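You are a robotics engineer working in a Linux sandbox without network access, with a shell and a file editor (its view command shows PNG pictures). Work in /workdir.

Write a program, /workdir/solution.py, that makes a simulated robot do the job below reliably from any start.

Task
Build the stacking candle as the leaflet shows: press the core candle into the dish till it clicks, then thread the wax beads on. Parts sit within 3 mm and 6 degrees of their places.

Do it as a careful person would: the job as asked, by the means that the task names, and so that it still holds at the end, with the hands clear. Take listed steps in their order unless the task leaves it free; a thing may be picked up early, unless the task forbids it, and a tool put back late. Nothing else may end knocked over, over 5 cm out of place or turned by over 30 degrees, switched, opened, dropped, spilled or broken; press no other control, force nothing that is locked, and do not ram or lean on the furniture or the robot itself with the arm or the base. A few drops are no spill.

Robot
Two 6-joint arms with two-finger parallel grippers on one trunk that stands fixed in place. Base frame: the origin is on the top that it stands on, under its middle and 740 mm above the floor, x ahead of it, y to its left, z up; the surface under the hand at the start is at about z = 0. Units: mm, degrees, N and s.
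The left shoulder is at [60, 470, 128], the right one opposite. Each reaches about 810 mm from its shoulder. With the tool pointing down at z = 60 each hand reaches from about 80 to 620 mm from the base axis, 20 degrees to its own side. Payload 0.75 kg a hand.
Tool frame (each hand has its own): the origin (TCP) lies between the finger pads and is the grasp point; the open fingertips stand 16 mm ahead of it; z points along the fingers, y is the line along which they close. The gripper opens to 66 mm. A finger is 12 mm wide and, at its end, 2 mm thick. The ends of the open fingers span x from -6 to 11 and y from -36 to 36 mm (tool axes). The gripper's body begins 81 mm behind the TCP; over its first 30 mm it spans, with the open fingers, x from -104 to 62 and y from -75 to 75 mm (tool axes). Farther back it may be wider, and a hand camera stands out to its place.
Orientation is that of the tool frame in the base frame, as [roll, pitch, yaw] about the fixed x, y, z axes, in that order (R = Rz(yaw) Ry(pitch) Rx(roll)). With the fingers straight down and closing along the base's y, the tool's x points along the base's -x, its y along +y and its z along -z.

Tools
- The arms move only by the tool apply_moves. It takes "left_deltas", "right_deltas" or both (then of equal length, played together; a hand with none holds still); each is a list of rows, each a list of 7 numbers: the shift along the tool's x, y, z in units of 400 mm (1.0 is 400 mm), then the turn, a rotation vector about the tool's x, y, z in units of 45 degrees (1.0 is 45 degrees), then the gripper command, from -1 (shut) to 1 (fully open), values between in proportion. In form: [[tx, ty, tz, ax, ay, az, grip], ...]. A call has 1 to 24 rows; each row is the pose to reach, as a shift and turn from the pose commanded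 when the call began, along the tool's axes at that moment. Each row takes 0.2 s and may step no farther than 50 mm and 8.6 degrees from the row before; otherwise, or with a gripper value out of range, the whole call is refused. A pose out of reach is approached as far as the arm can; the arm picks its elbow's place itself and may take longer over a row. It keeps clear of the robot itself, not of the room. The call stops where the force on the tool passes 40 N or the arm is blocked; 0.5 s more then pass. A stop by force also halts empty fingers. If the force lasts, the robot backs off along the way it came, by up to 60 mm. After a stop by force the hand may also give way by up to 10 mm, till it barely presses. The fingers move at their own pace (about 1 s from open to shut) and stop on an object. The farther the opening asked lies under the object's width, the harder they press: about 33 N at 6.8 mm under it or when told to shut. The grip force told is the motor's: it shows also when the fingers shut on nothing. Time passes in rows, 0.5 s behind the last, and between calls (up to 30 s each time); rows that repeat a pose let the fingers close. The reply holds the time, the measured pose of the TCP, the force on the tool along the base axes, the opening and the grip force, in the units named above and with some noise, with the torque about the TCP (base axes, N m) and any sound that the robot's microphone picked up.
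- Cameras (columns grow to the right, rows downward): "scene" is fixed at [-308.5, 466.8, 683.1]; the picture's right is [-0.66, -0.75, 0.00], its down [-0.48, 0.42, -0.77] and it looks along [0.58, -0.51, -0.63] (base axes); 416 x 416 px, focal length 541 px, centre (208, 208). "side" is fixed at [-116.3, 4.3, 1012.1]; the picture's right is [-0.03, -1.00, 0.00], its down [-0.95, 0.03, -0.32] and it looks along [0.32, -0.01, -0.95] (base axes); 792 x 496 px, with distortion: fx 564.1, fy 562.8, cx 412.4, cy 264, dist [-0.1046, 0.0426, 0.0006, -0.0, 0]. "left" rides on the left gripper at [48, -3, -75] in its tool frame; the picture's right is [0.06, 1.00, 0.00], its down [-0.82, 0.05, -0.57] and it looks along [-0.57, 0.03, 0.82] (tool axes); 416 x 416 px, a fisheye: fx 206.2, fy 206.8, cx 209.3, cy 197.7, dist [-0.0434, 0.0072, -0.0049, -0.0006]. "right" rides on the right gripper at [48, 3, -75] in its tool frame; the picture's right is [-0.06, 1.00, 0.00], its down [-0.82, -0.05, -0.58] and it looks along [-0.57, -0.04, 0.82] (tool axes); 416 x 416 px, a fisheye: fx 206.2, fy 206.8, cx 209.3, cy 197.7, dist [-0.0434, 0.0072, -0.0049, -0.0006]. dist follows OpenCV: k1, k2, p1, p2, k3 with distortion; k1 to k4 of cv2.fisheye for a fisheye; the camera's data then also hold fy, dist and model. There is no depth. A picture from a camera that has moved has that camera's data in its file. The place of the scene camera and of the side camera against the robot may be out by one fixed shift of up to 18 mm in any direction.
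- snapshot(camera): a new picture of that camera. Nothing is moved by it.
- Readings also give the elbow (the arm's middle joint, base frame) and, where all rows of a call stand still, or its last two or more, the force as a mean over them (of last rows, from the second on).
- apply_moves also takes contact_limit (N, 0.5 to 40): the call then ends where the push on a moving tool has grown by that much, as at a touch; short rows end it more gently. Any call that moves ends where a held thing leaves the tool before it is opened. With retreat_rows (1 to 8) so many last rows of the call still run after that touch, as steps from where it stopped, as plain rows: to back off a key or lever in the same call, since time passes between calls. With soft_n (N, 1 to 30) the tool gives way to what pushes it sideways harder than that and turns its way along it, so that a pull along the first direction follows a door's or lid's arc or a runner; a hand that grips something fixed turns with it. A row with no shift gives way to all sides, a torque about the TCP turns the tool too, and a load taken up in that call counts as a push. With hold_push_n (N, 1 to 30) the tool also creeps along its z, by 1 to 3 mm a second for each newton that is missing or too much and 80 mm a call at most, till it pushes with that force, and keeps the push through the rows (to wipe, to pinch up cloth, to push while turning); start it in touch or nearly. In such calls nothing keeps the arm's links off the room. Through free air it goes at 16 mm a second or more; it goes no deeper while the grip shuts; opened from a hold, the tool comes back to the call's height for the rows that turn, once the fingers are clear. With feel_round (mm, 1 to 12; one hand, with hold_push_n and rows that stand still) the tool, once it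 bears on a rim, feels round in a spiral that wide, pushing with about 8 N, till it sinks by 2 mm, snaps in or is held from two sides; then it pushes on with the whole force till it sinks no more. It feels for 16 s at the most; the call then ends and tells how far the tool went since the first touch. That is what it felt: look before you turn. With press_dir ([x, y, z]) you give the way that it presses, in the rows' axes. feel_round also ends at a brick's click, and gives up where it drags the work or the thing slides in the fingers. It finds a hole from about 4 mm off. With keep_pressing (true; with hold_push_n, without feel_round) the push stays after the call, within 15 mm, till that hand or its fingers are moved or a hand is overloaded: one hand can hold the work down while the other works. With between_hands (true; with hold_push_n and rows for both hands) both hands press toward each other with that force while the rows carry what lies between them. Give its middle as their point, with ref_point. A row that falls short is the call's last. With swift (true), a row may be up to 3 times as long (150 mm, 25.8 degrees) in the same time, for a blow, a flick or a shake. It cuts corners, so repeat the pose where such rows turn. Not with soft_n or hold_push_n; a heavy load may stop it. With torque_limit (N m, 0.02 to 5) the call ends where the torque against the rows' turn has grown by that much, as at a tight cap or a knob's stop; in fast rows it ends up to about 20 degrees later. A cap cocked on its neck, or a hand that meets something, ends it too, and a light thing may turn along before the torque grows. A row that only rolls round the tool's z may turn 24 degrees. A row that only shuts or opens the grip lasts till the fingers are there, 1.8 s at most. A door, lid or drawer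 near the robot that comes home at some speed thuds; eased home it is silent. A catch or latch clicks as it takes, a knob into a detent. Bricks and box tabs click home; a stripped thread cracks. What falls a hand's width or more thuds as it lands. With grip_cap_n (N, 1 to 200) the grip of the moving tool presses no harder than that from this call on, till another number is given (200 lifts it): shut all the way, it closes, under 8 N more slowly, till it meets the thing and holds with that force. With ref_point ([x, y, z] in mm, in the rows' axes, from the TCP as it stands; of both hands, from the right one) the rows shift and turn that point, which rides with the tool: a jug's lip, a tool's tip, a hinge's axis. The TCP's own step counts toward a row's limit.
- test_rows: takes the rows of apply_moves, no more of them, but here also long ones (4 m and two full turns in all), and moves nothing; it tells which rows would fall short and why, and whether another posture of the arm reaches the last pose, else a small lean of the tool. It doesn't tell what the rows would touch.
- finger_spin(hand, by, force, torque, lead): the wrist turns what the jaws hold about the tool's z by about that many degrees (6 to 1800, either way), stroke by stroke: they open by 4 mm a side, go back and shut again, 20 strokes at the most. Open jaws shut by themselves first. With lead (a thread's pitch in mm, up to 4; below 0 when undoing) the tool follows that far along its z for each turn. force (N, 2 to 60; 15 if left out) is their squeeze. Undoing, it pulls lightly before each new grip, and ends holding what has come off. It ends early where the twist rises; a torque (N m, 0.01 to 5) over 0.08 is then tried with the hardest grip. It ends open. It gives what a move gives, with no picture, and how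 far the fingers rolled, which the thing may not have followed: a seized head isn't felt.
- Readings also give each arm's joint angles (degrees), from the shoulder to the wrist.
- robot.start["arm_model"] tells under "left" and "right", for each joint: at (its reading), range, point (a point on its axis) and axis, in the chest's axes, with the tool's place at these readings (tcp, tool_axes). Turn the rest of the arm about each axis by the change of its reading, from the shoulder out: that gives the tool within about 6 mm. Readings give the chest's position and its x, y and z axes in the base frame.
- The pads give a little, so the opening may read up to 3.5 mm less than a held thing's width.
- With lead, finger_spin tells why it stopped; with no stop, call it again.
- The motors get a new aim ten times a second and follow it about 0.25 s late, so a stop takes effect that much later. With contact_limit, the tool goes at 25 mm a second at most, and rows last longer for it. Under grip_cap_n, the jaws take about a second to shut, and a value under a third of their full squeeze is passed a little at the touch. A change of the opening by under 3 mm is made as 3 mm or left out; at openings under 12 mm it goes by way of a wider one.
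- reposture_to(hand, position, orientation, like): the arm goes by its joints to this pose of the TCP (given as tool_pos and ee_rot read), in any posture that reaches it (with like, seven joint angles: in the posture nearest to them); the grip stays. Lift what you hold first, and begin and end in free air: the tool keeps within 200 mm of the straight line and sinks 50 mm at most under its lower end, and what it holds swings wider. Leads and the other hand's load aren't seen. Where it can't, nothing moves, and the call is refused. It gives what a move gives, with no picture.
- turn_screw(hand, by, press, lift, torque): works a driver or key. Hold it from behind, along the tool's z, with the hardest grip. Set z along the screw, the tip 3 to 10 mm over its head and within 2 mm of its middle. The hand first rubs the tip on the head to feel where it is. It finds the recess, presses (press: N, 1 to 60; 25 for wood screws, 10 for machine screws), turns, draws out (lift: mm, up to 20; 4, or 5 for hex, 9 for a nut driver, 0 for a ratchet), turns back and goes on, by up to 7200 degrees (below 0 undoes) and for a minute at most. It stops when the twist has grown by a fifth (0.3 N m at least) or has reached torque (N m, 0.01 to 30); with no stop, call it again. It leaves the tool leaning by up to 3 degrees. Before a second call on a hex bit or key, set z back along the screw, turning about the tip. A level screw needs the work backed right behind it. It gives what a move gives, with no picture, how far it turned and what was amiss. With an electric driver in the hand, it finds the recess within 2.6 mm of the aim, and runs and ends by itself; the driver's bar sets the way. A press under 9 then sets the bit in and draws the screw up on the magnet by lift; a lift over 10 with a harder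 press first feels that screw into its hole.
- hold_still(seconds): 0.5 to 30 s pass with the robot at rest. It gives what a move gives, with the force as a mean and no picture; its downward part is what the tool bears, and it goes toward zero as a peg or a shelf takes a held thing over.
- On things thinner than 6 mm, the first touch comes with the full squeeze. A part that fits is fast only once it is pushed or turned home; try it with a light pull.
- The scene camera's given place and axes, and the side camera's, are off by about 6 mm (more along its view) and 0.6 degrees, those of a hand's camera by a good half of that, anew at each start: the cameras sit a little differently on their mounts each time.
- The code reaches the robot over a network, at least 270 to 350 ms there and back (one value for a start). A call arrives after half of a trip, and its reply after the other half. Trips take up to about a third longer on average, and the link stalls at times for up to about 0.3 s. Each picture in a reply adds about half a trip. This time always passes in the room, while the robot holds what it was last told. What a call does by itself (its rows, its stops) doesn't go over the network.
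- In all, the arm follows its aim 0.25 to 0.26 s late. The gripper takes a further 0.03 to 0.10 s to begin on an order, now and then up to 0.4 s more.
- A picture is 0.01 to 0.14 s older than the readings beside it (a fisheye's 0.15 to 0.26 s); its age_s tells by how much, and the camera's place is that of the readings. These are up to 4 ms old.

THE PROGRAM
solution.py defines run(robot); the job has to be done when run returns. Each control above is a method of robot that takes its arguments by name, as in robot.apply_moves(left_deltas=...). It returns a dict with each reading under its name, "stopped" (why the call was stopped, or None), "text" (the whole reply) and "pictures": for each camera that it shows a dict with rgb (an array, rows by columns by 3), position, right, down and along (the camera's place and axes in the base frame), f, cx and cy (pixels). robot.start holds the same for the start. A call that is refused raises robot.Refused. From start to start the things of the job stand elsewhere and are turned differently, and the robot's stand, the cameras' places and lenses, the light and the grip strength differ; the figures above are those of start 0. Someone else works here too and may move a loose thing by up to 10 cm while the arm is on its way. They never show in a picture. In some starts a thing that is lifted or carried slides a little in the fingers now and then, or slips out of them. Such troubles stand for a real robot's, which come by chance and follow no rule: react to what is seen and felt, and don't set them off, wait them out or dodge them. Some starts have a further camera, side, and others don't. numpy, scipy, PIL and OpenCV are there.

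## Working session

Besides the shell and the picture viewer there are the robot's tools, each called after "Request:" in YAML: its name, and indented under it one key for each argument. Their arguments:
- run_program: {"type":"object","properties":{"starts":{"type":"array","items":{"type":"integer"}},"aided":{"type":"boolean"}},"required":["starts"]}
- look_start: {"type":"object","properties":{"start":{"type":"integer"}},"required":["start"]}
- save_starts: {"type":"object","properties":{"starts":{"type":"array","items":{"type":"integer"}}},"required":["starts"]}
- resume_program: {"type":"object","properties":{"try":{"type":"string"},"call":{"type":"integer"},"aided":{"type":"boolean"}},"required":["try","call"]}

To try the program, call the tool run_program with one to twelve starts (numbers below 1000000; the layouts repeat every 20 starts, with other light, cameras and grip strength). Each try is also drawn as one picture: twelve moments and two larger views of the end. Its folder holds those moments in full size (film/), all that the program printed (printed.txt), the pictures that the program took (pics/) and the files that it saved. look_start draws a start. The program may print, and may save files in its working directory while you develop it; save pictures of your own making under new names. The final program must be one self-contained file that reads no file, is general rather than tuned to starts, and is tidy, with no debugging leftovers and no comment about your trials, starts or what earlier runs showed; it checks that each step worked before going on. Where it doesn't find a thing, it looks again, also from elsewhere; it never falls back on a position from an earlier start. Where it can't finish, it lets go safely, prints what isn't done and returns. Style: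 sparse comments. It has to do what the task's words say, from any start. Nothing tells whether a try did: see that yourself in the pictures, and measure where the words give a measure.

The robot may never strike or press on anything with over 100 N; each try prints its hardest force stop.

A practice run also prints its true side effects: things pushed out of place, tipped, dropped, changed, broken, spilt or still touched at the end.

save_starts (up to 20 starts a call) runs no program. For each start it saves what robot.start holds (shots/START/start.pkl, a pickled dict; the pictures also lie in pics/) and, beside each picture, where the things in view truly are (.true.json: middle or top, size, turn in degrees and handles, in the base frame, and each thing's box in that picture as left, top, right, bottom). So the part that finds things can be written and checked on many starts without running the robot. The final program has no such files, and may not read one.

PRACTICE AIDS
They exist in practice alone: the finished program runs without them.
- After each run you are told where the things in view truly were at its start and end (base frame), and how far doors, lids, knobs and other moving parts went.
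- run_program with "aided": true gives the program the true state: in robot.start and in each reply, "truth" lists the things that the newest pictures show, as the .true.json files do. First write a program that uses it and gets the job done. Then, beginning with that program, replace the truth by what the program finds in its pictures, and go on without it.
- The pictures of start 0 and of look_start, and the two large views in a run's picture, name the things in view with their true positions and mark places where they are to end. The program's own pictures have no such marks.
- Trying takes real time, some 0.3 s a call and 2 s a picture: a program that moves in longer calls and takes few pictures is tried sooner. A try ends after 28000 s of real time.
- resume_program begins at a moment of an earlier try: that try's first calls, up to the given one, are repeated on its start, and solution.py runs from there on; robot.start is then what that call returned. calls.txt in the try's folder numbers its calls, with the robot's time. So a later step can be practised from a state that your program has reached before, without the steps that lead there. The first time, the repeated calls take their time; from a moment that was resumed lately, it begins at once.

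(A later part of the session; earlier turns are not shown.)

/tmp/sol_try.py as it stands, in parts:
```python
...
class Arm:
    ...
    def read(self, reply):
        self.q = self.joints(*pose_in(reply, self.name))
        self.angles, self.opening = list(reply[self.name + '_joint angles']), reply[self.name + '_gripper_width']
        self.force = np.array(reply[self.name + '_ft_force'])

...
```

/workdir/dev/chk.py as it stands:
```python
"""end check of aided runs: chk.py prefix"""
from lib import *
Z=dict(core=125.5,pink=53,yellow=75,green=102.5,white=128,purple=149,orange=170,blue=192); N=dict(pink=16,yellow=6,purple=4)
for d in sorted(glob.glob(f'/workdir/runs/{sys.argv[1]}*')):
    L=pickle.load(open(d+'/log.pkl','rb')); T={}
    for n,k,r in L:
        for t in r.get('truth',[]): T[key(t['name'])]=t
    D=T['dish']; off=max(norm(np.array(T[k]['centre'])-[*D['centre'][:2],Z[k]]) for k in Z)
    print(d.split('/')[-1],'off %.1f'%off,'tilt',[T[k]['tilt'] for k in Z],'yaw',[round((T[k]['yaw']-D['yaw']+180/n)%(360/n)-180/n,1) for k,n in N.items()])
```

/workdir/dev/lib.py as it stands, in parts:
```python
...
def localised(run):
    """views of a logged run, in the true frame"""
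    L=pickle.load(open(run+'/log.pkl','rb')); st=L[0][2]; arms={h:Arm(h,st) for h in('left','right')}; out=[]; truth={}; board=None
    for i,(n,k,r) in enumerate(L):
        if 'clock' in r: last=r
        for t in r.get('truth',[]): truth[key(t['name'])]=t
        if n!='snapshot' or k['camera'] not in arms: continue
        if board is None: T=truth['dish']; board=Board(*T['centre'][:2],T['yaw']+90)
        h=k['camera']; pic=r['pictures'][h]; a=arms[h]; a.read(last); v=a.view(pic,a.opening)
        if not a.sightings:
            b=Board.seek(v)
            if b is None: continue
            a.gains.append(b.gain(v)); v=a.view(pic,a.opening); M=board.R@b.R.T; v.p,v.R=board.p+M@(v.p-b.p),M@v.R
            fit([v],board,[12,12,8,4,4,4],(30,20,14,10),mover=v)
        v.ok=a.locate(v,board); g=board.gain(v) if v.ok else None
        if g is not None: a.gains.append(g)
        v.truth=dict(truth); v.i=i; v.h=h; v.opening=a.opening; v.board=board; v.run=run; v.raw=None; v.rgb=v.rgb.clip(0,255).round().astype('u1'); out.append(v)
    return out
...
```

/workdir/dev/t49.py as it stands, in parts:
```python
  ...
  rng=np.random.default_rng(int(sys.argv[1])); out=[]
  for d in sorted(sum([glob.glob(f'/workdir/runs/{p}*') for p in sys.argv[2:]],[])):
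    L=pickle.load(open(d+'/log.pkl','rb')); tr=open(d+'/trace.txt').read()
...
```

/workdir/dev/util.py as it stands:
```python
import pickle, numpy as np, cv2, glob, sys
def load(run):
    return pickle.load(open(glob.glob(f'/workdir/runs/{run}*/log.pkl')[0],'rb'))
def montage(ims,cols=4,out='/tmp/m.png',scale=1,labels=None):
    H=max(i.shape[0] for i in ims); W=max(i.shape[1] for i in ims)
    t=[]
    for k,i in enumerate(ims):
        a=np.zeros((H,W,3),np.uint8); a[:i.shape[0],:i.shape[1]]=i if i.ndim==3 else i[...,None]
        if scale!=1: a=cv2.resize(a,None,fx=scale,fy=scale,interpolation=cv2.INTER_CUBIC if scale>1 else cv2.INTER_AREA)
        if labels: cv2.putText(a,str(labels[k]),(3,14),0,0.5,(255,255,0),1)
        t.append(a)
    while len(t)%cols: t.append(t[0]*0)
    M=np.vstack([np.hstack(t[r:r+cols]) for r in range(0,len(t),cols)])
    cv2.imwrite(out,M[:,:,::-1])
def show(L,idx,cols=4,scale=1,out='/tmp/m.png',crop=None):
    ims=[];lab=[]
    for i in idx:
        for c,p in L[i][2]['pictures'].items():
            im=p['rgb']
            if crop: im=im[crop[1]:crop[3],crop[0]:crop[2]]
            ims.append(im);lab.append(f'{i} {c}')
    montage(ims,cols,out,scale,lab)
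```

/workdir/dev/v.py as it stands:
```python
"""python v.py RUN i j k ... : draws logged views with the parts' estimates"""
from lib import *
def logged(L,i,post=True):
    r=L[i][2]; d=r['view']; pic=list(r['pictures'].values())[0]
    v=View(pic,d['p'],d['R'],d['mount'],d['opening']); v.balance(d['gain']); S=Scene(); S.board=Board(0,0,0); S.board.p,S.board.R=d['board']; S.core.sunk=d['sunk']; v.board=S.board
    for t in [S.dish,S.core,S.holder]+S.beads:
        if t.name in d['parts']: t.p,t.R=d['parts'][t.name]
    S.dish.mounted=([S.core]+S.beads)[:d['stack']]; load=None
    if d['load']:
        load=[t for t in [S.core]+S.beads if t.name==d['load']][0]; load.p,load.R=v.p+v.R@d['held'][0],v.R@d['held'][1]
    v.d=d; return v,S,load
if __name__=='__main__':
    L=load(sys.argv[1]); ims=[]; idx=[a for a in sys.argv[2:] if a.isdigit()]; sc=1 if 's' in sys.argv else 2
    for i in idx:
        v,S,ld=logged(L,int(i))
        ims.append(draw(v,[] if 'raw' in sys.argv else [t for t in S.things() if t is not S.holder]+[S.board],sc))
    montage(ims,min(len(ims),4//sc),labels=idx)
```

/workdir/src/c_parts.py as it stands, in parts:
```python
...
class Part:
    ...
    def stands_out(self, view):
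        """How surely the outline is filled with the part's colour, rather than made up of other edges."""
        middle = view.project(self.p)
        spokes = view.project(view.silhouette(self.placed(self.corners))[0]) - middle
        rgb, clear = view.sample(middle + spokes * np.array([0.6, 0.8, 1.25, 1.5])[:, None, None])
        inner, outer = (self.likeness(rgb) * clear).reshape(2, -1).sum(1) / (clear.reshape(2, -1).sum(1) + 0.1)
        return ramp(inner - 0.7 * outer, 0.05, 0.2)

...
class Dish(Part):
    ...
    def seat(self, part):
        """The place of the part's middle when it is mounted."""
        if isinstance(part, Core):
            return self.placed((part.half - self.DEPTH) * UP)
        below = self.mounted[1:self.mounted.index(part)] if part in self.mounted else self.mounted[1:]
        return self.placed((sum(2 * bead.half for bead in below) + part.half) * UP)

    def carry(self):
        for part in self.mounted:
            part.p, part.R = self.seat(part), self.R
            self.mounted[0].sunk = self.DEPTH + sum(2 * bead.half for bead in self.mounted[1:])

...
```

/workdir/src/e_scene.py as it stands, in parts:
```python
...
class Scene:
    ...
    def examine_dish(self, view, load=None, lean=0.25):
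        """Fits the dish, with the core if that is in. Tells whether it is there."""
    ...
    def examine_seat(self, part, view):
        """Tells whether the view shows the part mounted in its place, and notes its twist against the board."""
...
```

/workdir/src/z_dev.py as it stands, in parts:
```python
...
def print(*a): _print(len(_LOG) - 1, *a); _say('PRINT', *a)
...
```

Request:
run_program:
  starts: [400,401,402,403,404,406,407,409,411,412,414,419]
  aided: true

```text
start 400: the program ran to its end; ended at 640 s after 309 calls; force stops 0; side effects: none; picture: runs/034_start400/film.png
truly, at the start (base frame, mm): candle dish middle [296.0, 50.0, 26.0], turned -97.0 degrees; pink fluted bead middle [371.0, -245.0, 20.0], turned -133.0 degrees; yellow hexagon bead middle [252.0, -121.0, 21.0], turned -3.0 degrees; green ball bead middle [170.0, 33.0, 29.0], turned 17.0 degrees; white disc bead middle [162.0, 257.0, 14.0], turned -56.0 degrees; purple square bead middle [207.0, -237.0, 13.0], turned -10.0 degrees; orange disc bead middle [280.0, 248.0, 19.0], turned -170.0 degrees; blue cone bead middle [409.0, -60.0, 25.0], turned -139.0 degrees; core candle middle [381.0, 171.0, 113.0], turned -97.0 degrees; grooved post middle [408.0, -395.0, 81.0], turned -90.0 degrees; grooved post middle [348.0, -395.0, 81.0], turned -90.0 degrees; grooved post middle [288.0, -395.0, 81.0], turned -90.0 degrees; lantern roof middle [368.0, -520.0, 40.0], turned -90.0 degrees; grooved post middle [228.0, -395.0, 81.0], turned -90.0 degrees; beeswax candle middle [233.0, -480.0, 43.0], turned -90.0 degrees; candle cup middle [233.0, -570.0, 24.0], turned -90.0 degrees
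truly, at the end (base frame, mm): candle dish middle [296.0, 53.0, 26.0], turned -97.0 degrees; pink fluted bead middle [296.0, 54.0, 53.0], turned 57.0 degrees; yellow hexagon bead middle [295.0, 53.0, 75.0], turned 80.0 degrees; green ball bead middle [296.0, 52.0, 102.0], turned -28.0 degrees; white disc bead middle [296.0, 53.0, 128.0], turned 34.0 degrees; purple square bead middle [296.0, 53.0, 149.0], turned 84.0 degrees; orange disc bead middle [295.0, 53.0, 170.0], turned 131.0 degrees; blue cone bead middle [296.0, 53.0, 192.0], turned -86.0 degrees; core candle middle [296.0, 53.0, 126.0], turned -147.0 degrees; grooved post middle [348.0, -395.0, 81.0], turned -90.0 degrees; grooved post middle [288.0, -395.0, 81.0], turned -90.0 degrees; grooved post middle [408.0, -395.0, 81.0], turned -90.0 degrees; grooved post middle [228.0, -395.0, 81.0], turned -90.0 degrees; beeswax candle middle [233.0, -480.0, 43.0], turned -90.0 degrees; lantern roof middle [368.0, -520.0, 40.0], turned -90.0 degrees; candle cup middle [233.0, -570.0, 24.0], turned -90.0 degrees
309 The stacking candle is built.
309 calls 310 cpu 32

start 401: the program ran to its end; ended at 669 s after 323 calls; force stops 0; side effects: none; picture: runs/034_start401/film.png
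truly, at the start (base frame, mm): candle dish middle [300.0, -41.0, 26.0], turned -89.0 degrees; pink fluted bead middle [382.0, -304.0, 23.0], turned 34.0 degrees; yellow hexagon bead middle [209.0, 299.0, 10.0], turned -140.0 degrees; green ball bead middle [180.0, -171.0, 29.0], turned -106.0 degrees; white disc bead middle [318.0, 263.0, 8.0], turned -179.0 degrees; purple square bead middle [299.0, -218.0, 24.0], turned 107.0 degrees; orange disc bead middle [154.0, -29.0, 17.0], turned 47.0 degrees; blue cone bead middle [299.0, 153.0, 25.0], turned -24.0 degrees; core candle middle [368.0, 90.0, 113.0], turned -89.0 degrees; stacking candle work board middle [300.0, -41.0, 17.0], turned -89.0 degrees; stacking candle leaflet middle [569.0, 56.0, 133.0], turned -92.0 degrees; grooved post middle [288.0, -395.0, 81.0], turned -90.0 degrees; grooved post middle [348.0, -395.0, 81.0], turned -90.0 degrees; grooved post middle [228.0, -395.0, 81.0], turned -90.0 degrees; grooved post middle [408.0, -395.0, 81.0], turned -90.0 degrees
truly, at the end (base frame, mm): candle dish middle [300.0, -41.0, 26.0], turned -89.0 degrees; pink fluted bead middle [300.0, -41.0, 53.0], turned 134.0 degrees; yellow hexagon bead middle [299.0, -41.0, 75.0], turned 29.0 degrees; green ball bead middle [300.0, -42.0, 102.0], turned -74.0 degrees; white disc bead middle [300.0, -41.0, 128.0], turned 40.0 degrees; purple square bead middle [300.0, -41.0, 149.0], turned -90.0 degrees; orange disc bead middle [300.0, -42.0, 170.0], turned -105.0 degrees; blue cone bead middle [300.0, -40.0, 192.0], turned -105.0 degrees; core candle middle [300.0, -41.0, 126.0], turned -178.0 degrees; grooved post middle [348.0, -395.0, 81.0], turned -90.0 degrees; grooved post middle [288.0, -395.0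, 81.0], turned -90.0 degrees; grooved post middle [408.0, -395.0, 81.0], turned -90.0 degrees; grooved post middle [228.0, -395.0, 81.0], turned -90.0 degrees; beeswax candle middle [233.0, -480.0, 43.0], turned -90.0 degrees; lantern roof middle [368.0, -520.0, 40.0], turned -90.0 degrees; candle cup middle [233.0, -570.0, 24.0], turned -90.0 degrees
323 The stacking candle is built.
323 calls 324 cpu 31

start 402: the program ran to its end; ended at 640 s after 296 calls; force stops 0; side effects: none; picture: runs/034_start402/film.png
truly, at the start (base frame, mm): candle dish middle [355.0, -31.0, 26.0], turned -90.0 degrees; pink fluted bead middle [482.0, -313.0, 21.0], turned 103.0 degrees; yellow hexagon bead middle [432.0, 196.0, 21.0], turned 37.0 degrees; green ball bead middle [453.0, -141.0, 29.0], turned -71.0 degrees; white disc bead middle [197.0, 149.0, 14.0], turned -21.0 degrees; purple square bead middle [323.0, -221.0, 24.0], turned -161.0 degrees; orange disc bead middle [380.0, 292.0, 8.0], turned -56.0 degrees; blue cone bead middle [190.0, -198.0, 14.0], turned -18.0 degrees; core candle middle [425.0, 99.0, 113.0], turned -90.0 degrees; grooved post middle [398.0, -395.0, 81.0], turned -90.0 degrees; grooved post middle [338.0, -395.0, 81.0], turned -90.0 degrees; grooved post middle [458.0, -395.0, 81.0], turned -90.0 degrees; grooved post middle [278.0, -395.0, 81.0], turned -90.0 degrees; lantern roof middle [418.0, -520.0, 40.0], turned -90.0 degrees; beeswax candle middle [283.0, -480.0, 43.0], turned -90.0 degrees; candle cup middle [283.0, -570.0, 24.0], turned -90.0 degrees
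truly, at the end (base frame, mm): candle dish middle [355.0, -32.0, 26.0], turned -90.0 degrees; pink fluted bead middle [355.0, -31.0, 53.0], turned 158.0 degrees; yellow hexagon bead middle [356.0, -31.0, 75.0], turned -89.0 degrees; green ball bead middle [355.0, -31.0, 102.0], turned -49.0 degrees; white disc bead middle [355.0, -32.0, 128.0], turned 69.0 degrees; purple square bead middle [354.0, -31.0, 149.0], turned 0.0 degrees; orange disc bead middle [354.0, -31.0, 170.0], turned 168.0 degrees; blue cone bead middle [355.0, -32.0, 192.0], turned 78.0 degrees; core candle middle [355.0, -32.0, 126.0], turned -129.0 degrees; grooved post middle [338.0, -395.0, 81.0], turned -90.0 degrees; grooved post middle [398.0, -395.0, 81.0], turned -90.0 degrees; grooved post middle [278.0, -395.0, 81.0], turned -90.0 degrees; grooved post middle [458.0, -395.0, 81.0], turned -90.0 degrees; beeswax candle middle [283.0, -480.0, 43.0], turned -90.0 degrees; lantern roof middle [418.0, -520.0, 40.0], turned -90.0 degrees; candle cup middle [283.0, -570.0, 24.0], turned -90.0 degrees
296 The stacking candle is built.
296 calls 297 cpu 26

start 403: the program ran to its end; ended at 613 s after 286 calls; force stops 0; side effects: none; picture: runs/034_start403/film.png
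truly, at the start (base frame, mm): candle dish middle [279.0, 30.0, 26.0], turned -86.0 degrees; pink fluted bead middle [254.0, -265.0, 18.0], turned 16.0 degrees; yellow hexagon bead middle [135.0, -47.0, 18.0], turned -62.0 degrees; green ball bead middle [254.0, 164.0, 29.0], turned -65.0 degrees; white disc bead middle [340.0, 325.0, 15.0], turned -175.0 degrees; purple square bead middle [219.0, -110.0, 24.0], turned -167.0 degrees; orange disc bead middle [140.0, 142.0, 19.0], turned -141.0 degrees; blue cone bead middle [382.0, 78.0, 25.0], turned -39.0 degrees; core candle middle [339.0, 165.0, 113.0], turned -86.0 degrees; stacking candle work board middle [279.0, 30.0, 17.0], turned -86.0 degrees; stacking candle leaflet middle [568.0, -48.0, 133.0], turned -88.0 degrees; grooved post middle [288.0, -395.0, 81.0], turned -90.0 degrees; grooved post middle [348.0, -395.0, 81.0], turned -90.0 degrees; grooved post middle [228.0, -395.0, 81.0], turned -90.0 degrees; grooved post middle [408.0, -395.0, 81.0], turned -90.0 degrees
truly, at the end (base frame, mm): candle dish middle [279.0, 31.0, 26.0], turned -86.0 degrees; pink fluted bead middle [279.0, 30.0, 53.0], turned -177.0 degrees; yellow hexagon bead middle [279.0, 31.0, 75.0], turned -147.0 degrees; green ball bead middle [278.0, 31.0, 102.0], turned -105.0 degrees; white disc bead middle [278.0, 30.0, 128.0], turned -21.0 degrees; purple square bead middle [278.0, 31.0, 149.0], turned -85.0 degrees; orange disc bead middle [278.0, 31.0, 170.0], turned -17.0 degrees; blue cone bead middle [279.0, 30.0, 192.0], turned -74.0 degrees; core candle middle [279.0, 31.0, 126.0], turned -135.0 degrees; grooved post middle [348.0, -395.0, 81.0], turned -90.0 degrees; grooved post middle [288.0, -395.0, 81.0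], turned -90.0 degrees; grooved post middle [408.0, -395.0, 81.0], turned -90.0 degrees; grooved post middle [228.0, -395.0, 81.0], turned -90.0 degrees; beeswax candle middle [233.0, -480.0, 43.0], turned -90.0 degrees; lantern roof middle [368.0, -520.0, 40.0], turned -90.0 degrees; candle cup middle [233.0, -570.0, 24.0], turned -90.0 degrees
286 The stacking candle is built.
286 calls 287 cpu 31

start 404: the program ran to its end; ended at 722 s after 343 calls; force stops 0; side effects: none; picture: runs/034_start404/film.png
truly, at the start (base frame, mm): candle dish middle [284.0, 12.0, 26.0], turned -84.0 degrees; pink fluted bead middle [275.0, -155.0, 23.0], turned 27.0 degrees; yellow hexagon bead middle [136.0, -199.0, 10.0], turned -72.0 degrees; green ball bead middle [395.0, -126.0, 29.0], turned -118.0 degrees; white disc bead middle [300.0, 258.0, 19.0], turned -74.0 degrees; purple square bead middle [285.0, -228.0, 24.0], turned 99.0 degrees; orange disc bead middle [149.0, 55.0, 19.0], turned -127.0 degrees; blue cone bead middle [177.0, -57.0, 25.0], turned -112.0 degrees; core candle middle [339.0, 149.0, 113.0], turned -84.0 degrees; stacking candle work board middle [284.0, 12.0, 17.0], turned -84.0 degrees; stacking candle leaflet middle [578.0, -15.0, 133.0], turned -89.0 degrees; grooved post middle [288.0, -395.0, 81.0], turned -90.0 degrees; grooved post middle [228.0, -395.0, 81.0], turned -90.0 degrees; grooved post middle [348.0, -395.0, 81.0], turned -90.0 degrees; grooved post middle [408.0, -395.0, 81.0], turned -90.0 degrees
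truly, at the end (base frame, mm): candle dish middle [283.0, 12.0, 26.0], turned -84.0 degrees; pink fluted bead middle [284.0, 12.0, 53.0], turned 118.0 degrees; yellow hexagon bead middle [284.0, 11.0, 75.0], turned -24.0 degrees; green ball bead middle [283.0, 11.0, 102.0], turned -85.0 degrees; white disc bead middle [283.0, 11.0, 128.0], turned 141.0 degrees; purple square bead middle [284.0, 13.0, 149.0], turned -84.0 degrees; orange disc bead middle [283.0, 12.0, 170.0], turned -38.0 degrees; blue cone bead middle [284.0, 12.0, 192.0], turned 171.0 degrees; core candle middle [283.0, 12.0, 126.0], turned -127.0 degrees; grooved post middle [348.0, -395.0, 81.0], turned -90.0 degrees; grooved post middle [288.0, -395.0, 81.0], turned -90.0 degrees; grooved post middle [408.0, -395.0, 81.0], turned -90.0 degrees; grooved post middle [228.0, -395.0, 81.0], turned -90.0 degrees; beeswax candle middle [233.0, -480.0, 43.0], turned -90.0 degrees; lantern roof middle [368.0, -520.0, 40.0], turned -90.0 degrees; candle cup middle [233.0, -570.0, 24.0], turned -90.0 degrees
86 Mishap: the pink fluted bead left the fingers.
343 The stacking candle is built.
343 calls 344 cpu 35

start 406: the program ran to its end; ended at 646 s after 304 calls; force stops 0; side effects: none; picture: runs/034_start406/film.png
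truly, at the start (base frame, mm): candle dish middle [273.0, 43.0, 26.0], turned -82.0 degrees; pink fluted bead middle [322.0, -155.0, 23.0], turned 103.0 degrees; yellow hexagon bead middle [256.0, 272.0, 21.0], turned -12.0 degrees; green ball bead middle [139.0, -170.0, 18.0], turned -97.0 degrees; white disc bead middle [338.0, 363.0, 8.0], turned 55.0 degrees; purple square bead middle [278.0, -249.0, 20.0], turned 28.0 degrees; orange disc bead middle [179.0, 292.0, 19.0], turned 77.0 degrees; blue cone bead middle [403.0, -40.0, 25.0], turned 84.0 degrees; core candle middle [325.0, 181.0, 113.0], turned -82.0 degrees; grooved post middle [408.0, -345.0, 81.0], turned -90.0 degrees; grooved post middle [348.0, -345.0, 81.0], turned -90.0 degrees; lantern roof middle [368.0, -470.0, 40.0], turned -90.0 degrees; grooved post middle [288.0, -345.0, 81.0], turned -90.0 degrees; beeswax candle middle [233.0, -430.0, 43.0], turned -90.0 degrees; grooved post middle [228.0, -345.0, 81.0], turned -90.0 degrees; candle cup middle [233.0, -520.0, 24.0], turned -90.0 degrees
truly, at the end (base frame, mm): candle dish middle [273.0, 42.0, 26.0], turned -82.0 degrees; pink fluted bead middle [274.0, 42.0, 53.0], turned -130.0 degrees; yellow hexagon bead middle [273.0, 41.0, 75.0], turned -80.0 degrees; green ball bead middle [272.0, 42.0, 102.0], turned 171.0 degrees; white disc bead middle [273.0, 42.0, 128.0], turned -129.0 degrees; purple square bead middle [273.0, 42.0, 149.0], turned -171.0 degrees; orange disc bead middle [273.0, 42.0, 170.0], turned -6.0 degrees; blue cone bead middle [272.0, 42.0, 192.0], turned 123.0 degrees; core candle middle [273.0, 42.0, 126.0], turned -121.0 degrees; grooved post middle [348.0, -345.0, 81.0], turned -90.0 degrees; grooved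 post middle [288.0, -345.0, 81.0], turned -90.0 degrees; grooved post middle [408.0, -345.0, 81.0], turned -90.0 degrees; grooved post middle [228.0, -345.0, 81.0], turned -90.0 degrees; beeswax candle middle [233.0, -430.0, 43.0], turned -90.0 degrees; lantern roof middle [368.0, -470.0, 40.0], turned -90.0 degrees; candle cup middle [233.0, -520.0, 24.0], turned -90.0 degrees
304 The stacking candle is built.
304 calls 305 cpu 31

start 407: the program ran to its end; ended at 759 s after 338 calls; force stops 0; side effects: none; picture: runs/034_start407/film.png
truly, at the start (base frame, mm): candle dish middle [238.0, -13.0, 26.0], turned -94.0 degrees; pink fluted bead middle [377.0, -296.0, 18.0], turned 126.0 degrees; yellow hexagon bead middle [104.0, 69.0, 21.0], turned -170.0 degrees; green ball bead middle [15.0, -187.0, 18.0], turned 28.0 degrees; white disc bead middle [303.0, 234.0, 19.0], turned -83.0 degrees; purple square bead middle [97.0, -73.0, 24.0], turned -29.0 degrees; orange disc bead middle [174.0, 158.0, 19.0], turned -144.0 degrees; blue cone bead middle [352.0, 67.0, 25.0], turned 72.0 degrees; core candle middle [317.0, 112.0, 113.0], turned -94.0 degrees; grooved post middle [408.0, -395.0, 81.0], turned -90.0 degrees; grooved post middle [348.0, -395.0, 81.0], turned -90.0 degrees; grooved post middle [288.0, -395.0, 81.0], turned -90.0 degrees; lantern roof middle [368.0, -520.0, 40.0], turned -90.0 degrees; grooved post middle [228.0, -395.0, 81.0], turned -90.0 degrees; beeswax candle middle [233.0, -480.0, 43.0], turned -90.0 degrees; candle cup middle [233.0, -570.0, 24.0], turned -90.0 degrees
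truly, at the end (base frame, mm): candle dish middle [237.0, -12.0, 26.0], turned -94.0 degrees; pink fluted bead middle [237.0, -13.0, 53.0], turned -95.0 degrees; yellow hexagon bead middle [237.0, -13.0, 75.0], turned -35.0 degrees; green ball bead middle [238.0, -12.0, 102.0], turned -144.0 degrees; white disc bead middle [238.0, -13.0, 128.0], turned 134.0 degrees; purple square bead middle [238.0, -12.0, 149.0], turned -94.0 degrees; orange disc bead middle [237.0, -12.0, 170.0], turned -22.0 degrees; blue cone bead middle [237.0, -12.0, 192.0], turned 29.0 degrees; core candle middle [237.0, -12.0, 126.0], turned 142.0 degrees; grooved post middle [348.0, -395.0, 81.0], turned -90.0 degrees; grooved post middle [288.0, -395.0, 81.0], turned -90.0 degrees; grooved post middle [408.0, -395.0, 81.0], turned -90.0 degrees; grooved post middle [228.0, -395.0, 81.0], turned -90.0 degrees; beeswax candle middle [233.0, -480.0, 43.0], turned -90.0 degrees; lantern roof middle [368.0, -520.0, 40.0], turned -90.0 degrees; candle cup middle [233.0, -570.0, 24.0], turned -90.0 degrees
338 The stacking candle is built.
338 calls 339 cpu 36

start 409: the program ran to its end; ended at 662 s after 304 calls; force stops 0; side effects: none; picture: runs/034_start409/film.png
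truly, at the start (base frame, mm): candle dish middle [261.0, -33.0, 26.0], turned -88.0 degrees; pink fluted bead middle [347.0, -227.0, 23.0], turned 133.0 degrees; yellow hexagon bead middle [105.0, 153.0, 18.0], turned -79.0 degrees; green ball bead middle [227.0, -208.0, 29.0], turned 127.0 degrees; white disc bead middle [239.0, 182.0, 19.0], turned 25.0 degrees; purple square bead middle [105.0, -211.0, 19.0], turned -59.0 degrees; orange disc bead middle [283.0, 71.0, 19.0], turned 97.0 degrees; blue cone bead middle [418.0, -318.0, 20.0], turned 54.0 degrees; core candle middle [327.0, 99.0, 113.0], turned -88.0 degrees; stacking candle work board middle [261.0, -33.0, 17.0], turned -88.0 degrees; stacking candle leaflet middle [565.0, 52.0, 133.0], turned -86.0 degrees; grooved post middle [348.0, -395.0, 81.0], turned -90.0 degrees; grooved post middle [288.0, -395.0, 81.0], turned -90.0 degrees; grooved post middle [408.0, -395.0, 81.0], turned -90.0 degrees; grooved post middle [228.0, -395.0, 81.0], turned -90.0 degrees
truly, at the end (base frame, mm): candle dish middle [261.0, -33.0, 26.0], turned -88.0 degrees; pink fluted bead middle [260.0, -32.0, 53.0], turned -156.0 degrees; yellow hexagon bead middle [261.0, -32.0, 75.0], turned 92.0 degrees; green ball bead middle [261.0, -32.0, 102.0], turned 180.0 degrees; white disc bead middle [261.0, -33.0, 128.0], turned -86.0 degrees; purple square bead middle [261.0, -32.0, 149.0], turned -177.0 degrees; orange disc bead middle [261.0, -32.0, 170.0], turned 166.0 degrees; blue cone bead middle [260.0, -33.0, 192.0], turned -143.0 degrees; core candle middle [261.0, -33.0, 126.0], turned 152.0 degrees; grooved post middle [348.0, -395.0, 81.0], turned -90.0 degrees; grooved post middle [288.0, -395.0,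 81.0], turned -90.0 degrees; grooved post middle [408.0, -395.0, 81.0], turned -90.0 degrees; grooved post middle [228.0, -395.0, 81.0], turned -90.0 degrees; beeswax candle middle [233.0, -480.0, 43.0], turned -90.0 degrees; lantern roof middle [368.0, -520.0, 40.0], turned -90.0 degrees; candle cup middle [233.0, -570.0, 24.0], turned -90.0 degrees
304 The stacking candle is built.
304 calls 305 cpu 33

start 411: the program ran to its end; ended at 650 s after 304 calls; force stops 0; side effects: none; picture: runs/034_start411/film.png
truly, at the start (base frame, mm): candle dish middle [303.0, 27.0, 26.0], turned -92.0 degrees; pink fluted bead middle [334.0, -176.0, 23.0], turned 48.0 degrees; yellow hexagon bead middle [438.0, 304.0, 19.0], turned 46.0 degrees; green ball bead middle [140.0, 39.0, 18.0], turned 163.0 degrees; white disc bead middle [341.0, 299.0, 19.0], turned 140.0 degrees; purple square bead middle [137.0, -213.0, 20.0], turned -71.0 degrees; orange disc bead middle [192.0, 290.0, 19.0], turned 116.0 degrees; blue cone bead middle [164.0, -150.0, 25.0], turned 167.0 degrees; core candle middle [379.0, 154.0, 113.0], turned -92.0 degrees; grooved post middle [408.0, -395.0, 81.0], turned -90.0 degrees; grooved post middle [348.0, -395.0, 81.0], turned -90.0 degrees; grooved post middle [288.0, -395.0, 81.0], turned -90.0 degrees; lantern roof middle [368.0, -520.0, 40.0], turned -90.0 degrees; grooved post middle [228.0, -395.0, 81.0], turned -90.0 degrees; beeswax candle middle [233.0, -480.0, 43.0], turned -90.0 degrees; candle cup middle [233.0, -570.0, 24.0], turned -90.0 degrees
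truly, at the end (base frame, mm): candle dish middle [303.0, 27.0, 26.0], turned -93.0 degrees; pink fluted bead middle [304.0, 27.0, 53.0], turned 109.0 degrees; yellow hexagon bead middle [303.0, 27.0, 75.0], turned -92.0 degrees; green ball bead middle [303.0, 26.0, 102.0], turned -169.0 degrees; white disc bead middle [303.0, 26.0, 128.0], turned -28.0 degrees; purple square bead middle [304.0, 27.0, 149.0], turned 178.0 degrees; orange disc bead middle [303.0, 26.0, 170.0], turned 47.0 degrees; blue cone bead middle [303.0, 27.0, 192.0], turned 61.0 degrees; core candle middle [303.0, 27.0, 126.0], turned -133.0 degrees; grooved post middle [348.0, -395.0, 81.0], turned -90.0 degrees; grooved post middle [288.0, -395.0, 81.0], turned -90.0 degrees; grooved post middle [408.0, -395.0, 81.0], turned -90.0 degrees; grooved post middle [228.0, -395.0, 81.0], turned -90.0 degrees; beeswax candle middle [233.0, -480.0, 43.0], turned -90.0 degrees; lantern roof middle [368.0, -520.0, 40.0], turned -90.0 degrees; candle cup middle [233.0, -570.0, 24.0], turned -90.0 degrees
304 The stacking candle is built.
304 calls 305 cpu 33

start 412: the program ran to its end; ended at 659 s after 311 calls; force stops 0; side effects: none; picture: runs/034_start412/film.png
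truly, at the start (base frame, mm): candle dish middle [274.0, -23.0, 26.0], turned -94.0 degrees; pink fluted bead middle [307.0, -153.0, 23.0], turned -100.0 degrees; yellow hexagon bead middle [159.0, 229.0, 21.0], turned 158.0 degrees; green ball bead middle [157.0, -149.0, 29.0], turned -68.0 degrees; white disc bead middle [241.0, 159.0, 19.0], turned 10.0 degrees; purple square bead middle [146.0, -266.0, 24.0], turned 143.0 degrees; orange disc bead middle [319.0, 274.0, 8.0], turned -113.0 degrees; blue cone bead middle [123.0, -42.0, 22.0], turned -82.0 degrees; core candle middle [353.0, 102.0, 113.0], turned -94.0 degrees; grooved post middle [408.0, -395.0, 81.0], turned -90.0 degrees; grooved post middle [348.0, -395.0, 81.0], turned -90.0 degrees; grooved post middle [288.0, -395.0, 81.0], turned -90.0 degrees; lantern roof middle [368.0, -520.0, 40.0], turned -90.0 degrees; grooved post middle [228.0, -395.0, 81.0], turned -90.0 degrees; beeswax candle middle [233.0, -480.0, 43.0], turned -90.0 degrees; candle cup middle [233.0, -570.0, 24.0], turned -90.0 degrees
truly, at the end (base frame, mm): candle dish middle [274.0, -23.0, 26.0], turned -94.0 degrees; pink fluted bead middle [273.0, -23.0, 53.0], turned -72.0 degrees; yellow hexagon bead middle [274.0, -24.0, 75.0], turned 86.0 degrees; green ball bead middle [273.0, -23.0, 102.0], turned 157.0 degrees; white disc bead middle [274.0, -24.0, 128.0], turned -110.0 degrees; purple square bead middle [274.0, -22.0, 149.0], turned -93.0 degrees; orange disc bead middle [274.0, -23.0, 170.0], turned 128.0 degrees; blue cone bead middle [273.0, -22.0, 192.0], turned 141.0 degrees; core candle middle [274.0, -23.0, 126.0], turned 145.0 degrees; grooved post middle [348.0, -395.0, 81.0], turned -90.0 degrees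; grooved post middle [288.0, -395.0, 81.0], turned -90.0 degrees; grooved post middle [408.0, -395.0, 81.0], turned -90.0 degrees; grooved post middle [228.0, -395.0, 81.0], turned -90.0 degrees; beeswax candle middle [233.0, -480.0, 43.0], turned -90.0 degrees; lantern roof middle [368.0, -520.0, 40.0], turned -90.0 degrees; candle cup middle [233.0, -570.0, 24.0], turned -90.0 degrees
311 The stacking candle is built.
311 calls 312 cpu 31

start 414: the program ran to its end; ended at 645 s after 304 calls; force stops 0; side effects: none; picture: runs/034_start414/film.png
truly, at the start (base frame, mm): candle dish middle [288.0, 2.0, 26.0], turned -92.0 degrees; pink fluted bead middle [414.0, -57.0, 23.0], turned -81.0 degrees; yellow hexagon bead middle [306.0, 131.0, 21.0], turned 28.0 degrees; green ball bead middle [294.0, -104.0, 29.0], turned -12.0 degrees; white disc bead middle [127.0, 17.0, 14.0], turned -172.0 degrees; purple square bead middle [149.0, -257.0, 24.0], turned 13.0 degrees; orange disc bead middle [205.0, 252.0, 19.0], turned 101.0 degrees; blue cone bead middle [181.0, 100.0, 25.0], turned -49.0 degrees; core candle middle [361.0, 130.0, 113.0], turned -92.0 degrees; grooved post middle [408.0, -345.0, 81.0], turned -90.0 degrees; grooved post middle [348.0, -345.0, 81.0], turned -90.0 degrees; lantern roof middle [368.0, -470.0, 40.0], turned -90.0 degrees; grooved post middle [288.0, -345.0, 81.0], turned -90.0 degrees; beeswax candle middle [233.0, -430.0, 43.0], turned -90.0 degrees; grooved post middle [228.0, -345.0, 81.0], turned -90.0 degrees; candle cup middle [233.0, -520.0, 24.0], turned -90.0 degrees
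truly, at the end (base frame, mm): candle dish middle [288.0, 1.0, 26.0], turned -92.0 degrees; pink fluted bead middle [288.0, 1.0, 53.0], turned -69.0 degrees; yellow hexagon bead middle [288.0, 1.0, 75.0], turned -31.0 degrees; green ball bead middle [288.0, 1.0, 102.0], turned 39.0 degrees; white disc bead middle [288.0, 2.0, 128.0], turned -109.0 degrees; purple square bead middle [289.0, 2.0, 149.0], turned 179.0 degrees; orange disc bead middle [288.0, 2.0, 170.0], turned 17.0 degrees; blue cone bead middle [287.0, 2.0, 192.0], turned 46.0 degrees; core candle middle [288.0, 1.0, 126.0], turned 148.0 degrees; grooved post middle [348.0, -345.0, 81.0], turned -90.0 degrees; grooved post middle [288.0, -345.0, 81.0], turned -90.0 degrees; grooved post middle [408.0, -345.0, 81.0], turned -90.0 degrees; grooved post middle [228.0, -345.0, 81.0], turned -90.0 degrees; beeswax candle middle [233.0, -430.0, 43.0], turned -90.0 degrees; lantern roof middle [368.0, -470.0, 40.0], turned -90.0 degrees; candle cup middle [233.0, -520.0, 24.0], turned -90.0 degrees
304 The stacking candle is built.
304 calls 305 cpu 32

start 419: the program ran to its end; ended at 672 s after 301 calls; force stops 0; side effects: none; picture: runs/034_start419/film.png
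truly, at the start (base frame, mm): candle dish middle [337.0, -51.0, 26.0], turned -90.0 degrees; pink fluted bead middle [301.0, -187.0, 23.0], turned -18.0 degrees; yellow hexagon bead middle [324.0, 147.0, 21.0], turned 164.0 degrees; green ball bead middle [176.0, 125.0, 21.0], turned -25.0 degrees; white disc bead middle [426.0, 240.0, 15.0], turned -28.0 degrees; purple square bead middle [215.0, -25.0, 24.0], turned 82.0 degrees; orange disc bead middle [212.0, 236.0, 15.0], turned 67.0 degrees; blue cone bead middle [188.0, -166.0, 22.0], turned -22.0 degrees; core candle middle [407.0, 79.0, 113.0], turned -90.0 degrees; stacking candle work board middle [337.0, -51.0, 17.0], turned -90.0 degrees; stacking candle leaflet middle [618.0, -28.0, 133.0], turned -90.0 degrees; grooved post middle [338.0, -395.0, 81.0], turned -90.0 degrees; grooved post middle [398.0, -395.0, 81.0], turned -90.0 degrees; grooved post middle [278.0, -395.0, 81.0], turned -90.0 degrees; grooved post middle [458.0, -395.0, 81.0], turned -90.0 degrees
truly, at the end (base frame, mm): candle dish middle [336.0, -52.0, 26.0], turned -90.0 degrees; pink fluted bead middle [336.0, -52.0, 53.0], turned -135.0 degrees; yellow hexagon bead middle [337.0, -52.0, 75.0], turned 29.0 degrees; green ball bead middle [337.0, -52.0, 102.0], turned -130.0 degrees; white disc bead middle [336.0, -51.0, 128.0], turned 169.0 degrees; purple square bead middle [336.0, -53.0, 149.0], turned 89.0 degrees; orange disc bead middle [336.0, -51.0, 170.0], turned -5.0 degrees; blue cone bead middle [336.0, -52.0, 192.0], turned 157.0 degrees; core candle middle [336.0, -52.0, 126.0], turned -121.0 degrees; grooved post middle [338.0, -395.0, 81.0], turned -90.0 degrees; grooved post middle [278.0, -395.0, 81.0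], turned -90.0 degrees; grooved post middle [398.0, -395.0, 81.0], turned -90.0 degrees; grooved post middle [458.0, -395.0, 81.0], turned -90.0 degrees; beeswax candle middle [283.0, -480.0, 43.0], turned -90.0 degrees; lantern roof middle [418.0, -520.0, 40.0], turned -90.0 degrees; candle cup middle [283.0, -570.0, 24.0], turned -90.0 degrees
301 The stacking candle is built.
301 calls 302 cpu 31
```

```bash
cd /workdir; for d in runs/034_*; do echo $d $(grep -hE "MOVED|STOP|PRINT|DETOUR|OUT OF|SQUARE|update .*False|seat .*False|dish False" $d/trace.txt | grep -v "is built" | cut -c1-90 | tr '\n' ';'); done; cd dev; python chk.py 034 | sed 's/tilt \[0, 0, 0, 0, 0, 0, 0, 0\]//'
```

```text
runs/034_start400
runs/034_start401 118 MOVED yellow [209.0, 299.0, 10.0] [231.0, 333.0, 10.0] 0; 119 MOVED yellow [231.0, 333.0, 10.0] [254.0, 371.0, 10.0] 0;
runs/034_start402
runs/034_start403 102 MOVED yellow [135.0, -47.0, 18.0] [70.0, -58.0, 10.0] 0;
runs/034_start404 86 STOP stopped in row 7 (right hand): the held thing left the tool; the commanded pose ; 86 PRINT Mishap: the pink fluted bead left the fingers.; 93 seat pink f False 0.00 0.05 twist -0.00 110.00 [ 275. -155. 23.]; 96 seat pink f False 0.00 0.14 twist 0.00 110.00 [ 275. -155. 23.]; 103 seat pink f False 0.02 1.32 twist 0.00 110.00 [ 275. -155. 23.];
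runs/034_start406
runs/034_start407 116 SQUARE pink f 5.17; 215 MOVED white [299.0, 232.0, 19.0] [237.0, 191.0, 19.0] 0;
runs/034_start409 297 dish False 0.24 14.51 [260.6 -37.8 41. ] err [ 0.8 -0.9 0. ] tilt 0/0 true [261. ;
runs/034_start411 69 MOVED pink [334.0, -176.0, 23.0] [386.0, -176.0, 23.0] 0;
runs/034_start412 203 MOVED purple [146.0, -266.0, 24.0] [191.0, -228.0, 24.0] 0;
runs/034_start414 145 MOVED green [294.0, -104.0, 29.0] [231.0, -168.0, 29.0] 0; 146 MOVED green [231.0, -168.0, 29.0] [226.0, -173.0, 29.0] 0;
runs/034_start419 144 MOVED green [176.0, 124.0, 21.0] [175.0, 121.0, 34.0] 14; 240 MOVED orange [212.0, 236.0, 15.0] [251.0, 271.0, 8.0] 0;
034_start400 off 1.1  yaw [-3.5, -3.0, 1.0]
034_start401 off 1.1  yaw [-2.0, -2.0, -1.0]
034_start402 off 1.4  yaw [0.5, 1.0, 0.0]
034_start403 off 1.4  yaw [-1.0, -1.0, 1.0]
034_start404 off 1.4  yaw [-0.5, 0.0, 0.0]
034_start406 off 1.1  yaw [-3.0, 2.0, 1.0]
034_start407 off 1.4 tilt [0, 0, 0, 180, 0, 0, 0, 0] yaw [-1.0, -1.0, 0.0]
034_start409 off 1.4  yaw [-0.5, 0.0, 1.0]
034_start411 off 1.1  yaw [-0.5, 1.0, 1.0]
034_start412 off 1.4  yaw [-0.5, 0.0, 1.0]
034_start414 off 1.4  yaw [0.5, 1.0, 1.0]
034_start419 off 1.1  yaw [0.0, -1.0, -1.0]
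```

```bash
cd /workdir/dev; cat > t51.py <<'E'
"""seat test: real and absent beads"""
from v import *
import re
_fit=fit; F=[0]
def fit2(*a,**k): F[0]=r=_fit(*a,**k); return r
import lib; lib.fit=fit2
R={}
for d in sorted(sum([glob.glob(f'/workdir/runs/{p}*') for p in sys.argv[1:]],[])):
    L=pickle.load(open(d+'/log.pkl','rb')); tr=open(d+'/trace.txt').read()
    for i,nm in re.findall(r'(\d+)   seat (\w+) .*?True',tr):
        v,S,_=logged(L,int(i)); S.examine_dish(v); order=[S.core]+S.beads; k=[t.name.split()[0][:6] for t in order].index(nm)
        if len(S.dish.mounted)!=k: continue
        for real,b in ((1,order[k]),(0,order[k+1] if k<7 else None)):
            if b is None: continue
            ok=S.examine_seat(b,v); sh=F[0][0]; b.p=S.dish.seat(b); so=b.stands_out(v) if k or not real else 1
            R.setdefault((order.index(b),real),[]).append((ok,sh,so)); S.dish.mounted.append(b); S.dish.carry()
for k in sorted(R):
    a=np.array(R[k]); print(order[k[0]].name[:6],k[1],len(a),'ok',int(a[:,0].sum()),'share',np.percentile(a[:,1],[0,10,50,90,100]),'stands',np.percentile(a[:,2],[0,10,50,90,100]))
E
timeout 560 python t51.py 023 026 027 029 030 034
```

```text
core c 1 48 ok 48 share [0.61 0.69 0.86 0.95 0.96] stands [1. 1. 1. 1. 1.]
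pink f 0 48 ok 0 share [0.   0.   0.   0.   0.01] stands [0. 0. 0. 0. 0.]
pink f 1 53 ok 53 share [0.63 0.64 0.66 0.69 0.72] stands [1. 1. 1. 1. 1.]
yellow 0 53 ok 0 share [0.   0.   0.   0.02 0.11] stands [0. 0. 0. 0. 0.]
yellow 1 52 ok 52 share [0.55 0.63 0.67 0.72 0.75] stands [1. 1. 1. 1. 1.]
green  0 52 ok 0 share [0.   0.   0.   0.06 0.13] stands [0.  0.  0.  0.  0.3]
green  1 48 ok 48 share [0.41 0.5  0.57 0.62 0.64] stands [1. 1. 1. 1. 1.]
white  0 48 ok 0 share [0.08 0.12 0.15 0.21 0.23] stands [0.   0.   0.   0.3  0.58]
white  1 48 ok 48 share [0.71 0.73 0.76 0.81 0.85] stands [1. 1. 1. 1. 1.]
purple 0 48 ok 0 share [0.   0.06 0.09 0.14 0.16] stands [0.   0.   0.   0.05 0.29]
purple 1 52 ok 52 share [0.51 0.58 0.66 0.74 0.94] stands [1. 1. 1. 1. 1.]
orange 0 52 ok 0 share [0.   0.   0.05 0.1  0.13] stands [0. 0. 0. 0. 0.]
orange 1 44 ok 44 share [0.57 0.63 0.66 0.69 0.71] stands [1. 1. 1. 1. 1.]
blue c 0 44 ok 0 share [0.   0.01 0.05 0.09 0.11] stands [0. 0. 0. 0. 0.]
blue c 1 44 ok 44 share [0.57 0.59 0.66 0.69 0.74] stands [1. 1. 1. 1. 1.]
```

```bash
cd /workdir; cat mk.sh; ./mk.sh final; wc solution.py; awk 'length>120' solution.py | wc -l; grep -nE 'truth|pickle|open\(|_FAULTS|_ONLY' solution.py; python3 -c "import ast;ast.parse(open('solution.py').read())"; cp solution.py bak/solution_v8.py; ls bak
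```

```text
#!/bin/sh
# mk.sh [final | "python line for the dev footer"]
cd /workdir; if [ "$1" = final ]; then cat src/[a-y]_*.py > solution.py; else cat src/[a-z]_*.py | sed "s|^#FAULTS|$1|" > solution.py; fi; python -m py_compile solution.py && wc -l solution.py
1704 solution.py
 1704 10516 82513 solution.py
0
solution_v6.py
solution_v7.py
solution_v8.py
src_v4
src_v5
src_v6
src_v7
src_v7a
```

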